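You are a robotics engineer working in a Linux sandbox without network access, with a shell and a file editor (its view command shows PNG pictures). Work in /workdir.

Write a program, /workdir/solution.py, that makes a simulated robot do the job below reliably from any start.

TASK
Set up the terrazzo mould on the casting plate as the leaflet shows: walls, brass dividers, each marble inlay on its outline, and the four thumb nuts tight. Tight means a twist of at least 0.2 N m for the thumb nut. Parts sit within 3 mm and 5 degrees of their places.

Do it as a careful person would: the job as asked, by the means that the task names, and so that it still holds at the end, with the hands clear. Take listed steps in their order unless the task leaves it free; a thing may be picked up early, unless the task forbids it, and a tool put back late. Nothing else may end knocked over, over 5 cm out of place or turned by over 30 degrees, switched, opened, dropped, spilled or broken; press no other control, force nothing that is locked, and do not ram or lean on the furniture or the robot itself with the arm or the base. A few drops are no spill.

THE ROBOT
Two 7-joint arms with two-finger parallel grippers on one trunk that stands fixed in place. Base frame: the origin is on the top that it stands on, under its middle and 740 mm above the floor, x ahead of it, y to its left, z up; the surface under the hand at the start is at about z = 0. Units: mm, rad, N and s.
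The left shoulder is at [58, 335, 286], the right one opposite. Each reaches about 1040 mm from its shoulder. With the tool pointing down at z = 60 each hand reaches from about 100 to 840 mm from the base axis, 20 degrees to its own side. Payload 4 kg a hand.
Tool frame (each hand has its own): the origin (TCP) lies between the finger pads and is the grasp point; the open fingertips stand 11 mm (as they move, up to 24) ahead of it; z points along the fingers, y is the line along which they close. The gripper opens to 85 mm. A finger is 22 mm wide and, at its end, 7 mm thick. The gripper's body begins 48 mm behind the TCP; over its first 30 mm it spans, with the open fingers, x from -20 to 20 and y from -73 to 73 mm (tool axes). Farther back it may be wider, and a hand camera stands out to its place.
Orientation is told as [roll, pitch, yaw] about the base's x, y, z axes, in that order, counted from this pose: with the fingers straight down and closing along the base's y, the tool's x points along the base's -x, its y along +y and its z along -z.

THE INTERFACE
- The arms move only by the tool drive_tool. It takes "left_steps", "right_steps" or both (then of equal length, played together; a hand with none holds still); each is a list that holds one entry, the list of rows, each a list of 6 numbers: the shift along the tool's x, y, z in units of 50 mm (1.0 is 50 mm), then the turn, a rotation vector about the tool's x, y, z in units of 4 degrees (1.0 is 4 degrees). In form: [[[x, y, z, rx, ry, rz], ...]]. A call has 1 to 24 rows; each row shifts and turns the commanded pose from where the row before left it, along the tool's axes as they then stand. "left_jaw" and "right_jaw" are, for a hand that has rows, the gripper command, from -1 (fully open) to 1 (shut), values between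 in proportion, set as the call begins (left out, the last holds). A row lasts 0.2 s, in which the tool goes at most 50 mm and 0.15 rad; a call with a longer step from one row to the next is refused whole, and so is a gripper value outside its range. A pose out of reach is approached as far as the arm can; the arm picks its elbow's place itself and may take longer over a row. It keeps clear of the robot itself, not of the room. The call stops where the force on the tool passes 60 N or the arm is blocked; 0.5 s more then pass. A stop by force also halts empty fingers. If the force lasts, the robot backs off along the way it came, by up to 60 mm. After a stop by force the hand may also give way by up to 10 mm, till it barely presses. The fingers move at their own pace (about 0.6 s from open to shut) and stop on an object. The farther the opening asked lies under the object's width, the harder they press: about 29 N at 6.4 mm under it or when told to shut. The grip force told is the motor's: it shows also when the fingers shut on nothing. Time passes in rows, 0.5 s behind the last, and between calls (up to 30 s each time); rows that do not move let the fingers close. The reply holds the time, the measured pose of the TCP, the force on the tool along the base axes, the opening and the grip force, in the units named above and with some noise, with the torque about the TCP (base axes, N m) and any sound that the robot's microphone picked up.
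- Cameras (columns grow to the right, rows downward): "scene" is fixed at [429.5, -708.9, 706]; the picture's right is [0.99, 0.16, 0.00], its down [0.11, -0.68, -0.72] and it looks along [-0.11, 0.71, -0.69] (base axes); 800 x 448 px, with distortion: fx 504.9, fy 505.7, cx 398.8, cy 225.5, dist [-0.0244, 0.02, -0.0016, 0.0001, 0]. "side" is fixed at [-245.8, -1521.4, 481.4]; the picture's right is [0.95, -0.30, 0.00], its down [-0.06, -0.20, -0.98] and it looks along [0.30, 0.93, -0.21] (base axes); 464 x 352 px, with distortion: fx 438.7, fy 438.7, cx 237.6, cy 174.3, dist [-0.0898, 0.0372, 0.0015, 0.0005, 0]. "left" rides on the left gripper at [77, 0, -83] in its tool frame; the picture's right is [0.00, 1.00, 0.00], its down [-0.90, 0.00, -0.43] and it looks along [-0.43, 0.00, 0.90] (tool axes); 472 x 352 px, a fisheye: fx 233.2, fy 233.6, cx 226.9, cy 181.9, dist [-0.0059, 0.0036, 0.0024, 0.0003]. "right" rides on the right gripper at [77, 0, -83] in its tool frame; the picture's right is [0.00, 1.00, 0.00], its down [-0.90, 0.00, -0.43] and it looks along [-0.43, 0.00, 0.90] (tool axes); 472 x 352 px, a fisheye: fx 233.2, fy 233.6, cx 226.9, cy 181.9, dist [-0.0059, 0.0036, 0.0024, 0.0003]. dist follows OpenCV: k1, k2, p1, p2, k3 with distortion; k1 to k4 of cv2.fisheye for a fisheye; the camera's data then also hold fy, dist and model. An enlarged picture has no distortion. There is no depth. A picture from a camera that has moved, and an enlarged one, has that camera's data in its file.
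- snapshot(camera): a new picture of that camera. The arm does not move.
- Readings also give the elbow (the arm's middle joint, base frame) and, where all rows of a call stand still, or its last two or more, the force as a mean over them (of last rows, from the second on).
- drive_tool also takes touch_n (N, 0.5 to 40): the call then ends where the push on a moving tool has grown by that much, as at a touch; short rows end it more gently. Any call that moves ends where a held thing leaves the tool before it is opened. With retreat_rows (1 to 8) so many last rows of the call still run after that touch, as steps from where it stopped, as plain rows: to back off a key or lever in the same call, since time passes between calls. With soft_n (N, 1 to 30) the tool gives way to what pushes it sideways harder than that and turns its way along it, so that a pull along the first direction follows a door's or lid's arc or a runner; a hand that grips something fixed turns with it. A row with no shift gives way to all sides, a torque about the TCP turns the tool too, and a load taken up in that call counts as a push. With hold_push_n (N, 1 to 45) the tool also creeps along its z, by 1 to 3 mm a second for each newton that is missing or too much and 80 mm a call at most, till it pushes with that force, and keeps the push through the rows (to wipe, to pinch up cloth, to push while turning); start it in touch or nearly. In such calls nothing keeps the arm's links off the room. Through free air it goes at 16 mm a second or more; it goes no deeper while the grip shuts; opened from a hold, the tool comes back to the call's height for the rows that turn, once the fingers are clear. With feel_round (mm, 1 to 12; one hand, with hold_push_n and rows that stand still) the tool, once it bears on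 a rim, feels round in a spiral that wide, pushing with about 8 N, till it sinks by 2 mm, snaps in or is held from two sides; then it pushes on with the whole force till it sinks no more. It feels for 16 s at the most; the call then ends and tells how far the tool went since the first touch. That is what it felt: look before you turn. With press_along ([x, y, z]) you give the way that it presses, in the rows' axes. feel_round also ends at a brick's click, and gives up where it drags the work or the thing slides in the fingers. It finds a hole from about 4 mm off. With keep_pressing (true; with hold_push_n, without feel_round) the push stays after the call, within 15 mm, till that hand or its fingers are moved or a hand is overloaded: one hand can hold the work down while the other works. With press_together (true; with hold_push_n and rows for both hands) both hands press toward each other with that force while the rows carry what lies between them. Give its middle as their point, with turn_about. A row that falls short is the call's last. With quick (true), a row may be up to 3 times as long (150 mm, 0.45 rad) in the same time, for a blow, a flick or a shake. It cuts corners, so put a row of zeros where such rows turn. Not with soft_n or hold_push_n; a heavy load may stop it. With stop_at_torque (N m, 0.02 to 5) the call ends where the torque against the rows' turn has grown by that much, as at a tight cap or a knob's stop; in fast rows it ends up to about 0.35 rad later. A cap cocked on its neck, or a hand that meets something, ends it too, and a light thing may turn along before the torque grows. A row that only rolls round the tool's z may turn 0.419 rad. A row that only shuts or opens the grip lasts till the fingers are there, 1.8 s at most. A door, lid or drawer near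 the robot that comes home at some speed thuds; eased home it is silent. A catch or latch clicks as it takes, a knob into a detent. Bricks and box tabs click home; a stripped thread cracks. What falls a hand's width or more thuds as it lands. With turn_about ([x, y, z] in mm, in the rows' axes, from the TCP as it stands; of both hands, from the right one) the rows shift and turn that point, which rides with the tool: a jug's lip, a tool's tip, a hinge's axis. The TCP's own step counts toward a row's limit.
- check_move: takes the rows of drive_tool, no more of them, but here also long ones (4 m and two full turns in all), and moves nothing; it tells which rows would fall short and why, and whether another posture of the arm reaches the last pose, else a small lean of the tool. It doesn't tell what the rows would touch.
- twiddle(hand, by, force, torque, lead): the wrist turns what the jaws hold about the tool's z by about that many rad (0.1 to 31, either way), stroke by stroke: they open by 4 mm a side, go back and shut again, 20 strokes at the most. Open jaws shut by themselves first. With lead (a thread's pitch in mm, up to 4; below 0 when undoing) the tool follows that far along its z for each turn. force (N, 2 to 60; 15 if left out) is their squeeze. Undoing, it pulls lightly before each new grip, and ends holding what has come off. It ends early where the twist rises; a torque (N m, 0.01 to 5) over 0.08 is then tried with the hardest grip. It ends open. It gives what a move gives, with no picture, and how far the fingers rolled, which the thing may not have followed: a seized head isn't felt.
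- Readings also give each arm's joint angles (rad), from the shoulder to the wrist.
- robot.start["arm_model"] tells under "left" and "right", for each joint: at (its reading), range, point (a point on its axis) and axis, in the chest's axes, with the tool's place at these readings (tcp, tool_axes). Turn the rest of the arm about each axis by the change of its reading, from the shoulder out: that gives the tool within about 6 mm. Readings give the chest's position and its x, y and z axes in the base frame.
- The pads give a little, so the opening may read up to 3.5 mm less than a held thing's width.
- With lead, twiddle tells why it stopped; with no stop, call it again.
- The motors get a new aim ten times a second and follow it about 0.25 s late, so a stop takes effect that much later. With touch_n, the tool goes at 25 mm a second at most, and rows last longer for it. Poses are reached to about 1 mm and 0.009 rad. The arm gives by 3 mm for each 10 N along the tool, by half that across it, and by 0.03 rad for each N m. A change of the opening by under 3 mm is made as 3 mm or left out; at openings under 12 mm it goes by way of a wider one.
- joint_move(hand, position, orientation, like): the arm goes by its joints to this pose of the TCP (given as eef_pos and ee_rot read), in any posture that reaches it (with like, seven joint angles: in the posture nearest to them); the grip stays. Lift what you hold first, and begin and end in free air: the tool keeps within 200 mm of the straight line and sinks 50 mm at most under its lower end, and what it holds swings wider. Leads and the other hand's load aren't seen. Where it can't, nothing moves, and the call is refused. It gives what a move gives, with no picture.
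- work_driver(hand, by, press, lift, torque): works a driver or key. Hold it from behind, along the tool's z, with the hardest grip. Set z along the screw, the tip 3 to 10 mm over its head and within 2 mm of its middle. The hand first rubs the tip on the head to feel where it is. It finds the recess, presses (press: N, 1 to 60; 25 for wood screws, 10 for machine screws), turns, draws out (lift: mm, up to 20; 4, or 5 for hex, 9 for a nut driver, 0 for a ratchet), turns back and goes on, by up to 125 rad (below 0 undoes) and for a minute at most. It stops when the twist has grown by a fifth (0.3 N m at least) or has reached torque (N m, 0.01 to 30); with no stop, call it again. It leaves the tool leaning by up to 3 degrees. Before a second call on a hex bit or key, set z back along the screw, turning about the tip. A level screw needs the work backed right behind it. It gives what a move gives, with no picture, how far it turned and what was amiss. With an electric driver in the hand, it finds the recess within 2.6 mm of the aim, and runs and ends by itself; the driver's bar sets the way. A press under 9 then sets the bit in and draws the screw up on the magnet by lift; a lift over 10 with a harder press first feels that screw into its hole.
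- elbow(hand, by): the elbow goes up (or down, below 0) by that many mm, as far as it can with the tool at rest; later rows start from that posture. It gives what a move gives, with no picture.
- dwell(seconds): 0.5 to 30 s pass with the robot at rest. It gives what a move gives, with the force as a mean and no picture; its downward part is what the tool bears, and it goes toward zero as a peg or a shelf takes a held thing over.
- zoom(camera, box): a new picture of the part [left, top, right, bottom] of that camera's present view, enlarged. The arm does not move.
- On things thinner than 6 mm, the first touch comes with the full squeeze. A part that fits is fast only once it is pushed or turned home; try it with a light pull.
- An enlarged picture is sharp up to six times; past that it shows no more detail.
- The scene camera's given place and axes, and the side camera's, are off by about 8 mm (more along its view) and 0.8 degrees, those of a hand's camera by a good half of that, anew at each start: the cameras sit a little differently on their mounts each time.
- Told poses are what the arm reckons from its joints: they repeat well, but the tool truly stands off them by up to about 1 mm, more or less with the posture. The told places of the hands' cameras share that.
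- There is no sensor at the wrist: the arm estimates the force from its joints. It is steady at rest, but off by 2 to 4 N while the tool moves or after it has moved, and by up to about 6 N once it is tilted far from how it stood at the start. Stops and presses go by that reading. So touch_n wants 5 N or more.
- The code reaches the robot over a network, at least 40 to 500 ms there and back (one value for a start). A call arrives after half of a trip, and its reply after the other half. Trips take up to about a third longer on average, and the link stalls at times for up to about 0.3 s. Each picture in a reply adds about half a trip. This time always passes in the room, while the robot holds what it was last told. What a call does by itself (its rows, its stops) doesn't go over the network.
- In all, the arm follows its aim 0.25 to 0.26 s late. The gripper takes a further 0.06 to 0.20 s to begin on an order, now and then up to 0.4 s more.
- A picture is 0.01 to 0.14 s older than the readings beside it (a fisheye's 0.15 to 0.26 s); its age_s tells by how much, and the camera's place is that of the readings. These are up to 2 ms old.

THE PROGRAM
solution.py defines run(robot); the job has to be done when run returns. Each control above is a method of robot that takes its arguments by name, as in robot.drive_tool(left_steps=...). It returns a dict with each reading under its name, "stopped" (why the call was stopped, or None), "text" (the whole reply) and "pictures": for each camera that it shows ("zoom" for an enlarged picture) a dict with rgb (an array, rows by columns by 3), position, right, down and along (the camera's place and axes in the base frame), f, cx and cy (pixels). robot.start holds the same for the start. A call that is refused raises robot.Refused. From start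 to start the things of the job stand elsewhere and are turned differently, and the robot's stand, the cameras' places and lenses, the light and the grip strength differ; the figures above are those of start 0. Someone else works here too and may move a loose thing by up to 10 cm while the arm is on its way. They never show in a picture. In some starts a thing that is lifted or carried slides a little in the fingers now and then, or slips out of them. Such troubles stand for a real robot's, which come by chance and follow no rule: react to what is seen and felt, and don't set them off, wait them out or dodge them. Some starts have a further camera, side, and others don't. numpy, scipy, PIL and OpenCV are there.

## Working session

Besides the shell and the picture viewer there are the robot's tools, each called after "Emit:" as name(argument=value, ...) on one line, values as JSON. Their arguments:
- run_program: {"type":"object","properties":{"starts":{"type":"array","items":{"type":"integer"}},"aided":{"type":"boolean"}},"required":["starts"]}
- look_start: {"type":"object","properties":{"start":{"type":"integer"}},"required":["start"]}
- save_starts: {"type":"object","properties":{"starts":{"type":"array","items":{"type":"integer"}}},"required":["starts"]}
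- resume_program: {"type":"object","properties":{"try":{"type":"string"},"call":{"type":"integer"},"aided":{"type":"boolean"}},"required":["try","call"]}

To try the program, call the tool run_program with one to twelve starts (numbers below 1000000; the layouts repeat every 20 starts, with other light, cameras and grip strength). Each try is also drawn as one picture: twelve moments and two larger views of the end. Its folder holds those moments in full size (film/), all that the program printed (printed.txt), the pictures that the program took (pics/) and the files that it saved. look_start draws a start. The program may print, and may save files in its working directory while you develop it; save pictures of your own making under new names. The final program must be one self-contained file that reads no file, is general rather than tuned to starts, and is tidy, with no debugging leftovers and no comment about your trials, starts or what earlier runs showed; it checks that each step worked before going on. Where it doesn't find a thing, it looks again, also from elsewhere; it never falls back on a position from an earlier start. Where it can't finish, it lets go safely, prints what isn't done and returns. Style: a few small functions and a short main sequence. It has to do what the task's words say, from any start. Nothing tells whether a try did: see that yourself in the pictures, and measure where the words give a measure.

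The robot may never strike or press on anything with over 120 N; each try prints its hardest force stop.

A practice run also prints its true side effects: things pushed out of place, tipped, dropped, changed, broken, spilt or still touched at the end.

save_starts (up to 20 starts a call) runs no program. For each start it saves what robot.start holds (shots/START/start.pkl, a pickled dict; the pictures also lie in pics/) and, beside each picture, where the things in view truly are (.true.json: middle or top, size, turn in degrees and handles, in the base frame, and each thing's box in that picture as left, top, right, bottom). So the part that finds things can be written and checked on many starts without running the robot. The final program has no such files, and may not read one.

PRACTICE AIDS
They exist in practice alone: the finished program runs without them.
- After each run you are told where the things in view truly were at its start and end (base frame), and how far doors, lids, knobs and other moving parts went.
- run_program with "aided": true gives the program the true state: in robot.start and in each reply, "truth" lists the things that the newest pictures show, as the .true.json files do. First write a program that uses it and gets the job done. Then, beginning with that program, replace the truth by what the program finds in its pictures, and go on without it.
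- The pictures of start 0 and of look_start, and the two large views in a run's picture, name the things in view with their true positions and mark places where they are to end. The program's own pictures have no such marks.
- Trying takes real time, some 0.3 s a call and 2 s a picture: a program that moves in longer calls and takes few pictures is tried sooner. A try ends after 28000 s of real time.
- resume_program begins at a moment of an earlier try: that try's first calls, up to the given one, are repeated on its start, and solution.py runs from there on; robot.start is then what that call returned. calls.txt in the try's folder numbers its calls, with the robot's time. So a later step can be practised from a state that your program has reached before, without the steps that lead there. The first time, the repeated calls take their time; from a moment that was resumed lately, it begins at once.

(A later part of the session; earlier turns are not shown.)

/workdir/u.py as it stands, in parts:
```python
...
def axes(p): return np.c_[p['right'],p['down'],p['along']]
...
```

View /workdir/v/a.png

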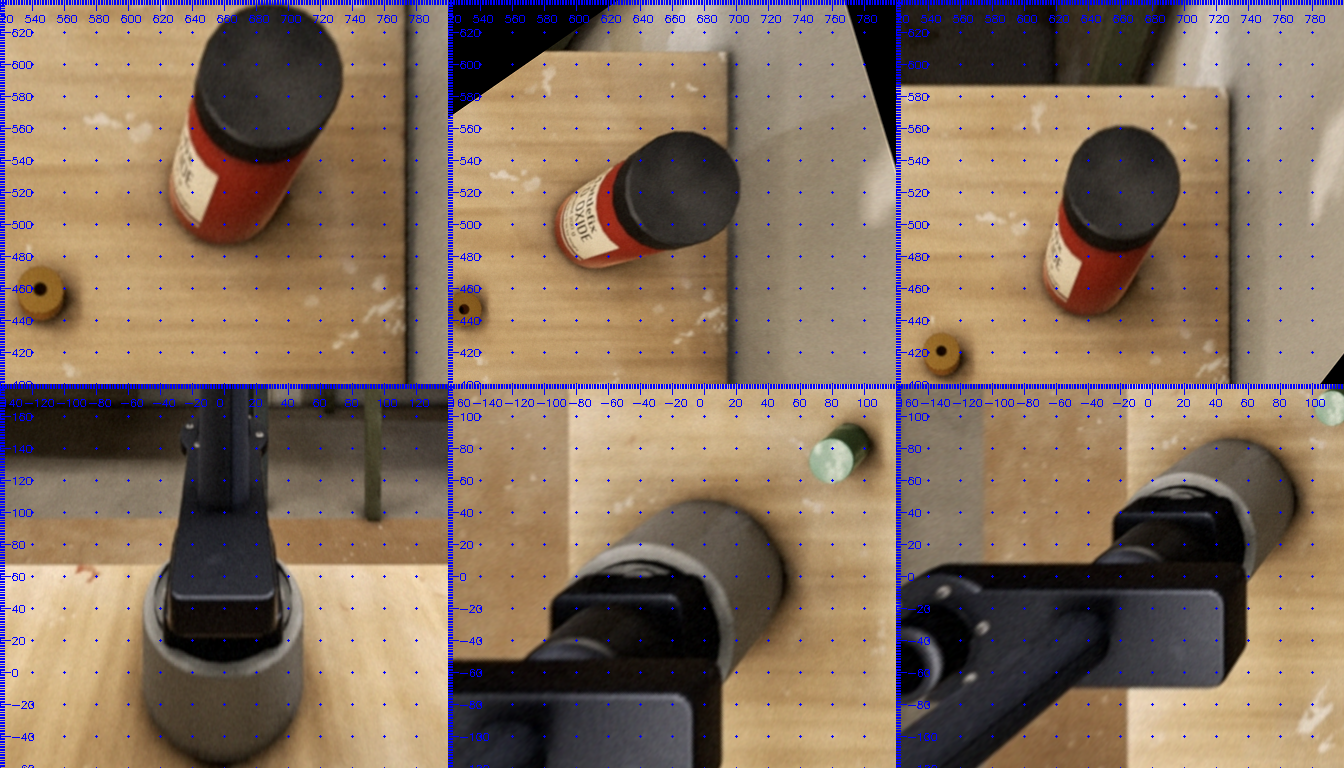

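View /workdir/v/b.png

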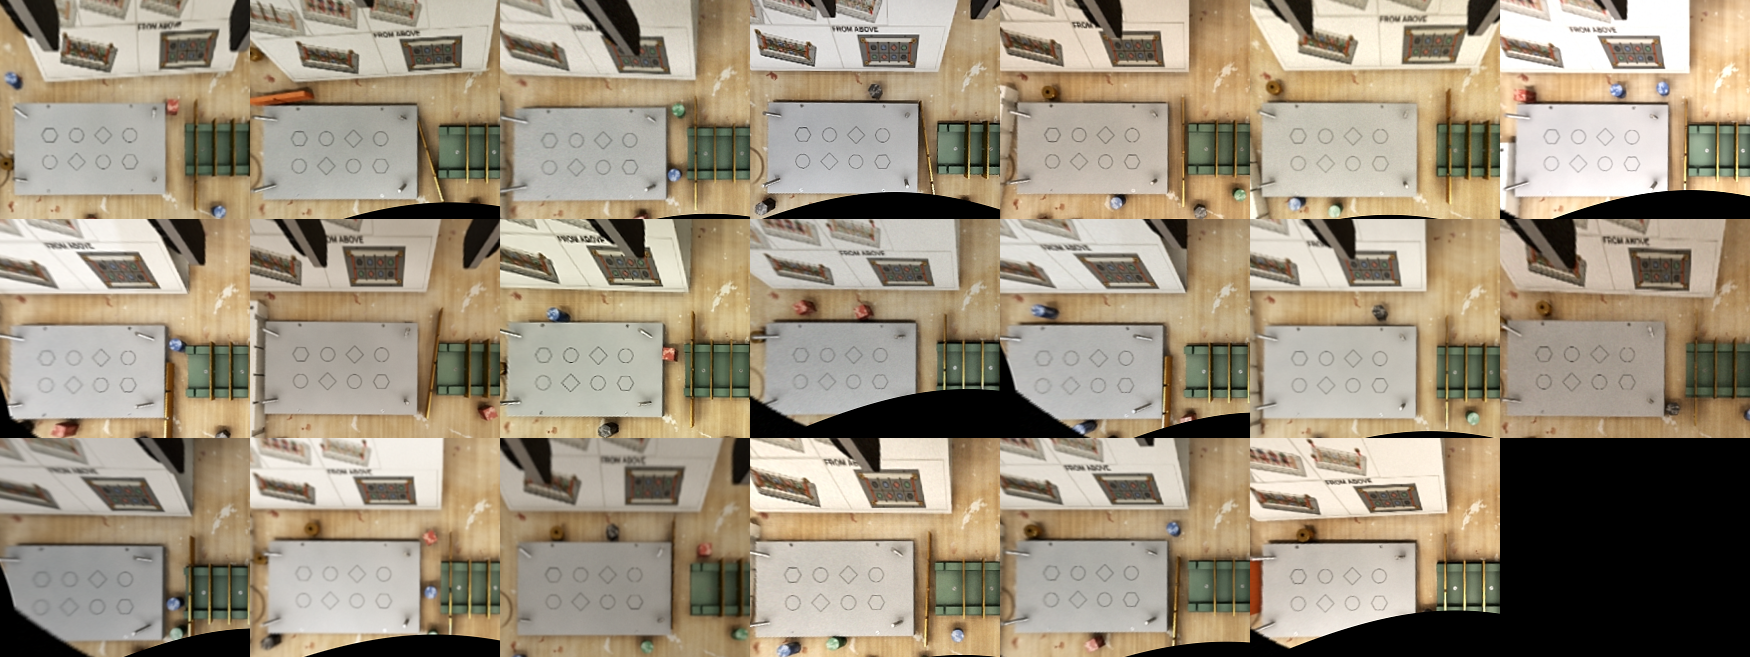

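```bash
mkdir -p /workdir/src; cd /workdir
cat > src/1_geometry.py <<'E'
"""Sets up the terrazzo mould: walls, dividers, inlays and thumb nuts, in the leaflet's order.

Lengths are in mm. A pose is a 4 x 4 matrix in the base frame. A thing's own frame has its
origin under its middle, x along its length and z up.
"""
import itertools
from dataclasses import dataclass, field

import cv2
import numpy as np
from scipy import ndimage, optimize
from scipy.spatial.transform import Rotation

PI = np.pi
DOWN = np.diag([1.0, -1.0, -1.0, 1.0])


# ---------------------------------------------------------------- geometry

def frame(x=0.0, y=0.0, z=0.0, yaw=0.0):
    c, s = np.cos(yaw), np.sin(yaw)
    return np.array([[c, -s, 0, x], [s, c, 0, y], [0, 0, 1, z], [0, 0, 0, 1.0]])


def motion(twist):
    """The pose for a shift and a rotation vector."""
    pose = frame(*twist[:3])
    pose[:3, :3] = Rotation.from_rotvec(twist[3:]).as_matrix()
    return pose


def turn(axis, angle):
    return motion(np.eye(6)[3 + axis] * angle)


def between(a, b):
    """The shift and rotation vector from pose a to pose b, in a's axes."""
    step = inverse(a) @ b
    return np.r_[step[:3, 3], Rotation.from_matrix(step[:3, :3]).as_rotvec()]


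def inverse(pose):
    return np.linalg.inv(pose)


def apply(pose, points):
    return np.asarray(points, float) @ pose[:3, :3].T + pose[:3, 3]


def heading(pose):
    return np.arctan2(pose[1, 0], pose[0, 0])


def wrap(angle, period=2 * PI):
    return (angle + period / 2) % period - period / 2


def norm(vectors):
    return np.linalg.norm(vectors, axis=-1)


def unit(vectors):
    return vectors / np.maximum(norm(vectors), 1e-9)[..., None]


def grid(*axes):
    return np.stack(np.meshgrid(*axes, indexing="ij"), -1).reshape(-1, len(axes))
E
cat > collect_tail.py <<'E'

import pickle, sys, time
WRIST=310
class Arm:
    readings={}
    def __init__(s,robot,name):
        s.robot,s.name=robot,name; Arm.readings=dict(robot.start)
        m=robot.start['arm_model'][name]; s.foot=np.array(m['point'][0][:2]); s.sense=np.sign(m['axis'][6][2]); s.side=np.sign(s.foot[1])
        c=s.lens=robot.start['pictures'][name]; T=np.eye(4); T[:3]=np.c_[c['right'],c['down'],c['along'],c['position']]; s.cam=inverse(s.pose)@T
    @property
    def pose(s):
        p=frame(*Arm.readings[s.name+'_eef_pos']); p[:3,:3]=Rotation.from_euler('xyz',Arm.readings[s.name+'_ee_rot']).as_matrix()@np.diag([-1,1,-1]); return p
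    def polar(s,pose):
        w=apply(pose,[0,0,-WRIST])[:2]-s.foot; az=np.arctan2(w[1],w[0]); L=frame(yaw=-az)@pose
        ax=np.cross([0,0,-1],L[:3,2]); lean=unit(ax)*np.arccos(np.clip(-L[2,2],-1,1))
        return np.r_[norm(w),az,pose[2,3],heading(motion(np.r_[0,0,0,-lean])@L),lean[:2]]
    def unpolar(s,v):
        r,az,z,psi,a,b=v; p=frame(yaw=az)@motion([0,0,0,a,b,0])@frame(yaw=psi)@DOWN
        p[:2,3]=s.foot+r*np.array([np.cos(az),np.sin(az)])+WRIST*p[:2,2]; p[2,3]=z; return p
    def go(s,goal):
        a,b=s.polar(s.pose),s.polar(goal); q7=s.sense*Arm.readings[s.name+'_joint angles'][6]; a[3]=q7+wrap(a[3]-q7); d=abs(b-a)
        n=int(1+max(norm([d[0],d[1]*max(a[0],b[0]),d[2]])/38+norm(d[4:])*8,(abs(b[1]+b[3]-a[1]-a[3])+norm(d[4:]))/.13))
        P=[s.pose]+[s.unpolar(a+(b-a)*t) for t in np.linspace(0,1,n+1)[1:]]
        rows=[list(between(p,q)/[50,50,50,.0698,.0698,.0698]) for p,q in zip(P,P[1:])]+[[0]*6]
        for i in range(0,len(rows),24): Arm.readings=s.robot.drive_tool(**{s.name+'_steps':[rows[i:i+24]]})
        print(s.name,np.round(between(s.pose,goal),3),Arm.readings[s.name+'_joint angles'],Arm.readings['stopped'])
    def zoom(s,pts):
        v=apply(inverse(s.pose@s.cam),pts); r=norm(v[:,:2]); u=unit(v[:,:2])*np.arctan2(r,v[:,2])[:,None]*s.lens['f']+[s.lens['cx'],s.lens['cy']]
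        return s.box(np.r_[u.min(0),u.max(0)])
    def box(s,b):
        z=dict(s.robot.zoom(camera=s.name,box=[int(x) for x in np.clip(b,0,[472,352]*2)])['pictures']['zoom']); z['hand']=s.name; z['tcp']=s.pose; z['q']=Arm.readings[s.name+'_joint angles']; return z
def run(robot):
    so=sys.stdout; sys.stdout=open('log.txt','w'); t0=time.time()
    T=[x for x in robot.start['truth'] if x['name']=='short divider']
    P=np.array([T[0]['centre'][0],max(t['centre'][1] for t in T)+270,16])
    arms=[Arm(robot,'left'),Arm(robot,'right')]; D={'survey':[],'cal':[],'truth':robot.start['truth'],'plate':P,'start':{k:v for k,v in robot.start.items() if k!='pictures'}}
    park=lambda a:a.go(frame(270,a.side*570,320,a.side*PI/2)@DOWN)
    first=sorted(arms,key=lambda a:-a.side*a.pose[1,3])
    park(first[0])
    for a in first[::-1]:
        for x,y in ((400,0),(340,240),(380,480)):
            a.go(frame(x,a.side*y,320,a.side*PI/2)@DOWN)
            for b in ([50,45,240,235],[214,45,404,235]): D['survey'].append(a.box(b))
        park(a)
    for a in arms:
        az=np.arctan2(*(P[:2]-a.foot)[::-1])
        for psi,h in ((2.3,200),(.8,200),(-.8,200),(-2.3,200),(-1.57,110),(1.57,110)):
            a.go(frame(P[0],P[1],h,az+psi)@frame(-20)@DOWN); D['cal'].append(a.zoom(P+grid([-55,55],[-110,110],[0])))
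        a.go(frame(P[0],P[1],200,az+1.57)@DOWN)
        if a.name=='right':
            a.go(frame(P[0],P[1]-80,250,2.9)@DOWN); D['leaf']=a.zoom(P+grid([175,230],[-300,0],[30]))
        park(a)
    pickle.dump(D,open('D.pkl','wb')); print(time.time()-t0)
    sys.stdout.close(); sys.stdout=so
E
cat src/1_geometry.py collect_tail.py > solution.py
```

```text
(no output)
```

Emit:
run_program(starts=[21,22,27,30,35,36], aided=true)

```text
start 21: the program ran to its end; ended at 130 s after 57 calls; force stops 0; side effects: none; picture: runs/009_start21/film.png
truly, at the start (base frame, mm): side wall middle [372.0, 234.0, 14.0], turned 178.0 degrees; end wall middle [499.0, 127.0, 14.0], turned 98.0 degrees; side wall middle [383.0, 299.0, 14.0], turned 179.0 degrees; end wall middle [528.0, 448.0, 14.0], turned 91.0 degrees; long divider middle [337.0, -202.0, 12.0], turned 17.0 degrees; short divider middle [385.0, -270.0, 18.0], turned 0.0 degrees; short divider middle [385.0, -310.0, 18.0], turned 0.0 degrees; short divider middle [385.0, -350.0, 18.0], turned 0.0 degrees; round inlay middle [201.0, -314.0, 12.0], turned -75.0 degrees; round inlay middle [146.0, -142.0, 12.0], turned 48.0 degrees; square inlay middle [262.0, -290.0, 12.0], turned 8.0 degrees; square inlay middle [382.0, -473.0, 12.0], turned -56.0 degrees; round inlay middle [107.0, 13.0, 12.0], turned -172.0 degrees; round inlay middle [180.0, -30.0, 12.0], turned -170.0 degrees; hexagon inlay middle [205.0, 361.0, 12.0], turned -38.0 degrees; hexagon inlay middle [167.0, 97.0, 12.0], turned 15.0 degrees
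truly, at the end (base frame, mm): side wall middle [372.0, 234.0, 14.0], turned 178.0 degrees; end wall middle [499.0, 127.0, 14.0], turned 98.0 degrees; side wall middle [383.0, 299.0, 14.0], turned 179.0 degrees; end wall middle [528.0, 448.0, 14.0], turned 91.0 degrees; long divider middle [337.0, -202.0, 12.0], turned 17.0 degrees; short divider middle [385.0, -270.0, 18.0], turned 0.0 degrees; short divider middle [385.0, -310.0, 18.0], turned 0.0 degrees; short divider middle [385.0, -350.0, 18.0], turned 0.0 degrees; round inlay middle [201.0, -314.0, 12.0], turned -75.0 degrees; round inlay middle [146.0, -142.0, 12.0], turned 48.0 degrees; square inlay middle [262.0, -290.0, 12.0], turned 8.0 degrees; square inlay middle [382.0, -473.0, 12.0], turned -56.0 degrees; round inlay middle [107.0, 13.0, 12.0], turned -172.0 degrees; round inlay middle [180.0, -30.0, 12.0], turned -170.0 degrees; hexagon inlay middle [205.0, 361.0, 12.0], turned -38.0 degrees; hexagon inlay middle [167.0, 97.0, 12.0], turned 15.0 degrees

start 22: the program ran to its end; ended at 113 s after 58 calls; force stops 0; side effects: none; picture: runs/009_start22/film.png
truly, at the start (base frame, mm): side wall middle [354.0, 13.0, 14.0], turned -177.0 degrees; end wall middle [254.0, 160.0, 14.0], turned -161.0 degrees; side wall middle [345.0, 96.0, 14.0], turned -178.0 degrees; end wall middle [410.0, 342.0, 14.0], turned 63.0 degrees; long divider middle [385.0, -430.0, 18.0], turned 0.0 degrees; short divider middle [385.0, -470.0, 18.0], turned 0.0 degrees; short divider middle [385.0, -510.0, 18.0], turned 0.0 degrees; short divider middle [385.0, -550.0, 18.0], turned 0.0 degrees; round inlay middle [477.0, -393.0, 12.0], turned -109.0 degrees; round inlay middle [194.0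, -158.0, 12.0], turned -114.0 degrees; square inlay middle [149.0, -426.0, 12.0], turned 139.0 degrees; square inlay middle [239.0, -310.0, 12.0], turned -79.0 degrees; round inlay middle [339.0, -384.0, 12.0], turned 126.0 degrees; round inlay middle [111.0, -247.0, 12.0], turned -92.0 degrees; hexagon inlay middle [142.0, -19.0, 12.0], turned -18.0 degrees; hexagon inlay middle [49.0, -431.0, 12.0], turned 7.0 degrees
truly, at the end (base frame, mm): side wall middle [354.0, 13.0, 14.0], turned -177.0 degrees; end wall middle [254.0, 160.0, 14.0], turned -161.0 degrees; side wall middle [345.0, 96.0, 14.0], turned -178.0 degrees; end wall middle [410.0, 342.0, 14.0], turned 63.0 degrees; long divider middle [385.0, -430.0, 18.0], turned 0.0 degrees; short divider middle [385.0, -470.0, 18.0], turned 0.0 degrees; short divider middle [385.0, -510.0, 18.0], turned 0.0 degrees; short divider middle [385.0, -550.0, 18.0], turned 0.0 degrees; round inlay middle [477.0, -393.0, 12.0], turned -109.0 degrees; round inlay middle [194.0, -158.0, 12.0], turned -114.0 degrees; square inlay middle [149.0, -426.0, 12.0], turned 139.0 degrees; square inlay middle [239.0, -310.0, 12.0], turned -79.0 degrees; round inlay middle [339.0, -384.0, 12.0], turned 126.0 degrees; round inlay middle [111.0, -247.0, 12.0], turned -92.0 degrees; hexagon inlay middle [142.0, -19.0, 12.0], turned -18.0 degrees; hexagon inlay middle [49.0, -431.0, 12.0], turned 7.0 degrees

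start 27: the program ran to its end; ended at 104 s after 58 calls; force stops 0; side effects: none; picture: runs/009_start27/film.png
truly, at the start (base frame, mm): side wall middle [385.0, 25.0, 14.0], turned 180.0 degrees; end wall middle [540.0, 294.0, 14.0], turned -101.0 degrees; side wall middle [469.0, 84.0, 14.0], turned -174.0 degrees; end wall middle [412.0, 298.0, 14.0], turned 59.0 degrees; long divider middle [284.0, -374.0, 12.0], turned -2.0 degrees; short divider middle [385.0, -470.0, 18.0], turned 0.0 degrees; short divider middle [385.0, -510.0, 18.0], turned 0.0 degrees; short divider middle [385.0, -550.0, 18.0], turned 0.0 degrees; round inlay middle [159.0, -316.0, 12.0], turned 74.0 degrees; round inlay middle [116.0, 62.0, 12.0], turned 57.0 degrees; square inlay middle [261.0, -152.0, 12.0], turned 160.0 degrees; square inlay middle [132.0, -474.0, 12.0], turned -67.0 degrees; round inlay middle [229.0, -310.0, 12.0], turned 61.0 degrees; round inlay middle [441.0, -394.0, 12.0], turned -119.0 degrees; hexagon inlay middle [264.0, -57.0, 12.0], turned 111.0 degrees; hexagon inlay middle [242.0, -490.0, 12.0], turned -73.0 degrees
truly, at the end (base frame, mm): side wall middle [385.0, 25.0, 14.0], turned 180.0 degrees; end wall middle [540.0, 294.0, 14.0], turned -101.0 degrees; side wall middle [469.0, 84.0, 14.0], turned -174.0 degrees; end wall middle [412.0, 298.0, 14.0], turned 59.0 degrees; long divider middle [284.0, -374.0, 12.0], turned -2.0 degrees; short divider middle [385.0, -470.0, 18.0], turned 0.0 degrees; short divider middle [385.0, -510.0, 18.0], turned 0.0 degrees; short divider middle [385.0, -550.0, 18.0], turned 0.0 degrees; round inlay middle [159.0, -316.0, 12.0], turned 74.0 degrees; round inlay middle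 [116.0, 62.0, 12.0], turned 57.0 degrees; square inlay middle [261.0, -152.0, 12.0], turned 160.0 degrees; square inlay middle [132.0, -474.0, 12.0], turned -67.0 degrees; round inlay middle [229.0, -310.0, 12.0], turned 61.0 degrees; round inlay middle [441.0, -394.0, 12.0], turned -119.0 degrees; hexagon inlay middle [264.0, -57.0, 12.0], turned 111.0 degrees; hexagon inlay middle [242.0, -490.0, 12.0], turned -73.0 degrees

start 30: the program ran to its end; ended at 123 s after 59 calls; force stops 0; side effects: none; picture: runs/009_start30/film.png
truly, at the start (base frame, mm): side wall middle [358.0, 111.0, 14.0], turned 9.0 degrees; end wall middle [90.0, 107.0, 14.0], turned -74.0 degrees; side wall middle [372.0, 379.0, 14.0], turned 0.0 degrees; end wall middle [670.0, 45.0, 14.0], turned 179.0 degrees; long divider middle [385.0, -380.0, 18.0], turned 0.0 degrees; short divider middle [385.0, -420.0, 18.0], turned 0.0 degrees; short divider middle [385.0, -460.0, 18.0], turned 0.0 degrees; short divider middle [385.0, -500.0, 18.0], turned 0.0 degrees; round inlay middle [226.0, -304.0, 12.0], turned -154.0 degrees; round inlay middle [251.0, -167.0, 12.0], turned -128.0 degrees; square inlay middle [517.0, -68.0, 12.0], turned -152.0 degrees; square inlay middle [508.0, -199.0, 12.0], turned 25.0 degrees; round inlay middle [268.0, 26.0, 12.0], turned -151.0 degrees; round inlay middle [189.0, -356.0, 12.0], turned 31.0 degrees; hexagon inlay middle [223.0, -107.0, 12.0], turned -169.0 degrees; hexagon inlay middle [101.0, -88.0, 12.0], turned -100.0 degrees
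truly, at the end (base frame, mm): side wall middle [358.0, 111.0, 14.0], turned 9.0 degrees; end wall middle [90.0, 107.0, 14.0], turned -74.0 degrees; side wall middle [372.0, 379.0, 14.0], turned 0.0 degrees; end wall middle [670.0, 45.0, 14.0], turned 179.0 degrees; long divider middle [385.0, -380.0, 18.0], turned 0.0 degrees; short divider middle [385.0, -420.0, 18.0], turned 0.0 degrees; short divider middle [385.0, -460.0, 18.0], turned 0.0 degrees; short divider middle [385.0, -500.0, 18.0], turned 0.0 degrees; round inlay middle [226.0, -304.0, 12.0], turned -154.0 degrees; round inlay middle [251.0, -167.0, 12.0], turned -128.0 degrees; square inlay middle [517.0, -68.0, 12.0], turned -152.0 degrees; square inlay middle [508.0, -199.0, 12.0], turned 25.0 degrees; round inlay middle [268.0, 26.0, 12.0], turned -151.0 degrees; round inlay middle [189.0, -356.0, 12.0], turned 31.0 degrees; hexagon inlay middle [223.0, -107.0, 12.0], turned -169.0 degrees; hexagon inlay middle [101.0, -88.0, 12.0], turned -100.0 degrees

start 35: the program ran to its end; ended at 110 s after 57 calls; force stops 0; side effects: none; picture: runs/009_start35/film.png
truly, at the start (base frame, mm): side wall middle [285.0, 225.0, 14.0], turned 180.0 degrees; end wall middle [346.0, 446.0, 14.0], turned 79.0 degrees; side wall middle [309.0, 315.0, 14.0], turned -4.0 degrees; end wall middle [231.0, 497.0, 14.0], turned -24.0 degrees; long divider middle [285.0, -230.0, 18.0], turned 0.0 degrees; short divider middle [285.0, -270.0, 18.0], turned 0.0 degrees; short divider middle [285.0, -310.0, 18.0], turned 0.0 degrees; short divider middle [285.0, -350.0, 18.0], turned 0.0 degrees; round inlay middle [180.0, -194.0, 12.0], turned 173.0 degrees; round inlay middle [121.0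, -138.0, 12.0], turned 67.0 degrees; square inlay middle [105.0, -251.0, 12.0], turned 100.0 degrees; square inlay middle [392.0, -186.0, 12.0], turned 30.0 degrees; round inlay middle [276.0, -189.0, 12.0], turned 136.0 degrees; round inlay middle [116.0, 33.0, 12.0], turned 61.0 degrees; hexagon inlay middle [55.0, -151.0, 12.0], turned -40.0 degrees; hexagon inlay middle [166.0, 157.0, 12.0], turned -52.0 degrees
truly, at the end (base frame, mm): side wall middle [285.0, 225.0, 14.0], turned 180.0 degrees; end wall middle [346.0, 446.0, 14.0], turned 79.0 degrees; side wall middle [309.0, 315.0, 14.0], turned -4.0 degrees; end wall middle [231.0, 497.0, 14.0], turned -24.0 degrees; long divider middle [285.0, -230.0, 18.0], turned 0.0 degrees; short divider middle [285.0, -270.0, 18.0], turned 0.0 degrees; short divider middle [285.0, -310.0, 18.0], turned 0.0 degrees; short divider middle [285.0, -350.0, 18.0], turned 0.0 degrees; round inlay middle [180.0, -194.0, 12.0], turned 173.0 degrees; round inlay middle [121.0, -138.0, 12.0], turned 67.0 degrees; square inlay middle [105.0, -251.0, 12.0], turned 100.0 degrees; square inlay middle [392.0, -186.0, 12.0], turned 30.0 degrees; round inlay middle [276.0, -189.0, 12.0], turned 136.0 degrees; round inlay middle [116.0, 33.0, 12.0], turned 61.0 degrees; hexagon inlay middle [55.0, -151.0, 12.0], turned -40.0 degrees; hexagon inlay middle [166.0, 157.0, 12.0], turned -52.0 degrees

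start 36: the program ran to its end; ended at 137 s after 57 calls; force stops 0; side effects: none; picture: runs/009_start36/film.png
truly, at the start (base frame, mm): side wall middle [387.0, 255.0, 14.0], turned 176.0 degrees; end wall middle [475.0, 527.0, 14.0], turned -150.0 degrees; side wall middle [164.0, 300.0, 14.0], turned -87.0 degrees; end wall middle [288.0, 354.0, 14.0], turned 43.0 degrees; long divider middle [416.0, -169.0, 12.0], turned -1.0 degrees; short divider middle [385.0, -270.0, 18.0], turned 0.0 degrees; short divider middle [385.0, -310.0, 18.0], turned 0.0 degrees; short divider middle [385.0, -350.0, 18.0], turned 0.0 degrees; round inlay middle [286.0, -312.0, 12.0], turned 48.0 degrees; round inlay middle [259.0, -113.0, 12.0], turned 20.0 degrees; square inlay middle [116.0, -69.0, 12.0], turned -116.0 degrees; square inlay middle [466.0, -237.0, 12.0], turned -180.0 degrees; round inlay middle [230.0, 161.0, 12.0], turned 74.0 degrees; round inlay middle [83.0, -197.0, 12.0], turned -83.0 degrees; hexagon inlay middle [148.0, -136.0, 12.0], turned 167.0 degrees; hexagon inlay middle [505.0, -39.0, 12.0], turned -6.0 degrees
truly, at the end (base frame, mm): side wall middle [387.0, 255.0, 14.0], turned 176.0 degrees; end wall middle [475.0, 527.0, 14.0], turned -150.0 degrees; side wall middle [164.0, 300.0, 14.0], turned -87.0 degrees; end wall middle [288.0, 354.0, 14.0], turned 43.0 degrees; long divider middle [416.0, -169.0, 12.0], turned -1.0 degrees; short divider middle [385.0, -270.0, 18.0], turned 0.0 degrees; short divider middle [385.0, -310.0, 18.0], turned 0.0 degrees; short divider middle [385.0, -350.0, 18.0], turned 0.0 degrees; round inlay middle [286.0, -312.0, 12.0], turned 48.0 degrees; round inlay middle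 [259.0, -113.0, 12.0], turned 20.0 degrees; square inlay middle [116.0, -69.0, 12.0], turned -116.0 degrees; square inlay middle [466.0, -237.0, 12.0], turned -180.0 degrees; round inlay middle [230.0, 161.0, 12.0], turned 74.0 degrees; round inlay middle [83.0, -197.0, 12.0], turned -83.0 degrees; hexagon inlay middle [148.0, -136.0, 12.0], turned 167.0 degrees; hexagon inlay middle [505.0, -39.0, 12.0], turned -6.0 degrees
```

```bash
cd /workdir; ls runs; cat runs/*_start22/log.txt; tail -qn1 runs/*_start[23]?/log.txt
```

```text
002_start0
003_start0
004_start0
005_start0
006_start0
007_start0
008_start0
009_start21
009_start22
009_start27
009_start30
009_start35
009_start36
right [ 0.001 -0.198  0.401 -0.005  0.002  0.   ] [-0.503, 0.024, 0.372, 1.794, -0.014, 1.325, -0.693] None
left [-0.401  0.399  0.6    0.     0.     0.002] [1.361, 0.511, 1.007, 1.34, -0.428, 1.515, -1.965] None
left [ 0.1   -0.1    0.1    0.     0.002  0.002] [1.477, -0.113, 1.079, 1.868, 0.101, 1.326, -1.997] None
left [ 0.5   -0.199 -0.2    0.     0.     0.002] [0.628, 0.223, 1.318, 1.724, -0.222, 1.367, -0.843] None
left [-0.001  0.3   -0.199  0.002  0.002  0.002] [0.478, 0.026, 1.395, 1.813, -0.028, 1.325, -0.649] None
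right [ 4.030e-01 -7.010e-01 -2.199e+00  0.000e+00 -2.000e-03 -2.000e-03] [0.698, 0.403, -0.112, 1.318, 0.045, 1.424, -2.379] None
right [-0.102  0.898  1.102  0.002 -0.002  0.   ] [0.3, -0.023, -0.005, 1.836, 0.002, 1.328, -1.878] None
right [-0.2    0.302 -0.799  0.003 -0.     0.   ] [-0.131, 0.113, 0.351, 1.703, -0.038, 1.333, -1.08] None
right [ 0.3    0.201 -0.2    0.     0.     0.002] [-0.356, 0.023, 0.515, 1.799, -0.012, 1.323, -0.695] None
left [ 0.684  3.818  0.005  0.    -0.007 -0.004] [1.379, 0.99, 0.986, 0.864, -0.764, 1.58, -1.967] None
left [-0.316 -0.421  0.296  0.007 -0.002 -0.003] [1.347, 0.859, 0.733, 1.025, -0.543, 1.424, -0.508] None
left [-0.228  0.63   0.102  0.002  0.002 -0.003] [1.152, 0.812, 0.368, 1.0, -0.269, 1.374, 0.984] None
left [ 0.187 -0.199 -0.401  0.002  0.002  0.001] [1.021, 0.876, 0.068, 0.84, -0.051, 1.426, 2.351] None
left [-0.288 -0.568  0.397  0.004 -0.003  0.001] [1.082, 0.915, 0.22, 1.065, -0.192, 1.183, 1.717] None
left [ 0.446 -0.267  0.398  0.007 -0.     0.002] [1.419, 1.028, 0.897, 1.093, -0.763, 1.325, -1.175] None
left [-0.478 -0.177  0.101  0.     0.002  0.002] [1.353, 0.939, 0.906, 0.941, -0.689, 1.518, -1.213] None
left [ 1.779e+00  1.030e-01  3.411e+00 -0.000e+00 -6.000e-03  2.000e-03] [0.677, 0.127, 1.709, 1.81, -0.127, 1.347, -0.511] None
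right [-0.277 -0.081  1.4   -0.002  0.     0.002] [0.056, 0.283, -0.353, 1.918, 0.119, 0.962, 2.22] None
right [ 0.507 -0.872  0.8    0.002 -0.003 -0.003] [0.241, 0.204, -0.105, 2.007, 0.024, 0.929, 0.82] None
right [ 0.396  0.318 -1.201 -0.002  0.002  0.002] [0.503, 0.202, 0.099, 2.016, -0.028, 0.925, -0.806] None
right [-0.478  0.137  0.401  0.     0.002  0.003] [0.742, 0.264, 0.407, 1.946, -0.127, 0.956, -2.192] None
right [-0.168 -0.021 -0.3   -0.     0.002 -0.001] [0.583, 0.403, 0.195, 2.112, -0.133, 0.639, -1.487] None
right [-0.446  0.375  0.003 -0.     0.007 -0.001] [-0.154, 0.494, -0.646, 2.091, 0.468, 0.702, 1.148] None
right [ 0.407 -0.484 -0.299  0.    -0.002 -0.003] [-0.239, 0.33, -0.78, 1.95, 0.278, 0.972, 1.274] None
right [ 0.825  0.005 -0.096  0.003 -0.005  0.003] [-0.756, 0.278, -1.103, 1.899, 0.267, 1.133, 2.454] None
right [-0.199 -0.201 -0.1   -0.003 -0.003  0.003] [-1.019, 0.035, -0.168, 1.784, 0.005, 1.319, -0.717] None
121.9316394329071
128.26242470741272
121.9316394329071
111.33201241493225
119.83404350280762
119.30368137359619
126.24709248542786
```

```bash
cd /workdir; python3 - <<'E'
from u import *
D=[pickle.load(open(f,'rb')) for f in sorted(glob.glob('runs/009_*/D.pkl'))]
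a=grid([p['rgb'][...,::-1] for p in D[5]['survey']],6,1800)
b=grid([d['leaf']['rgb'][...,::-1] for d in D],6,1800)
cv2.imwrite('v/a.png',np.vstack([a,b]));print([round(p['f']) for p in D[5]['survey']],[round(p['f']) for p in D[5]['cal']])
E
```

```text
[396, 396, 396, 396, 396, 396, 396, 396, 396, 396, 396, 396] [525, 521, 543, 515, 291, 292, 519, 537, 516, 526, 283, 286]
```

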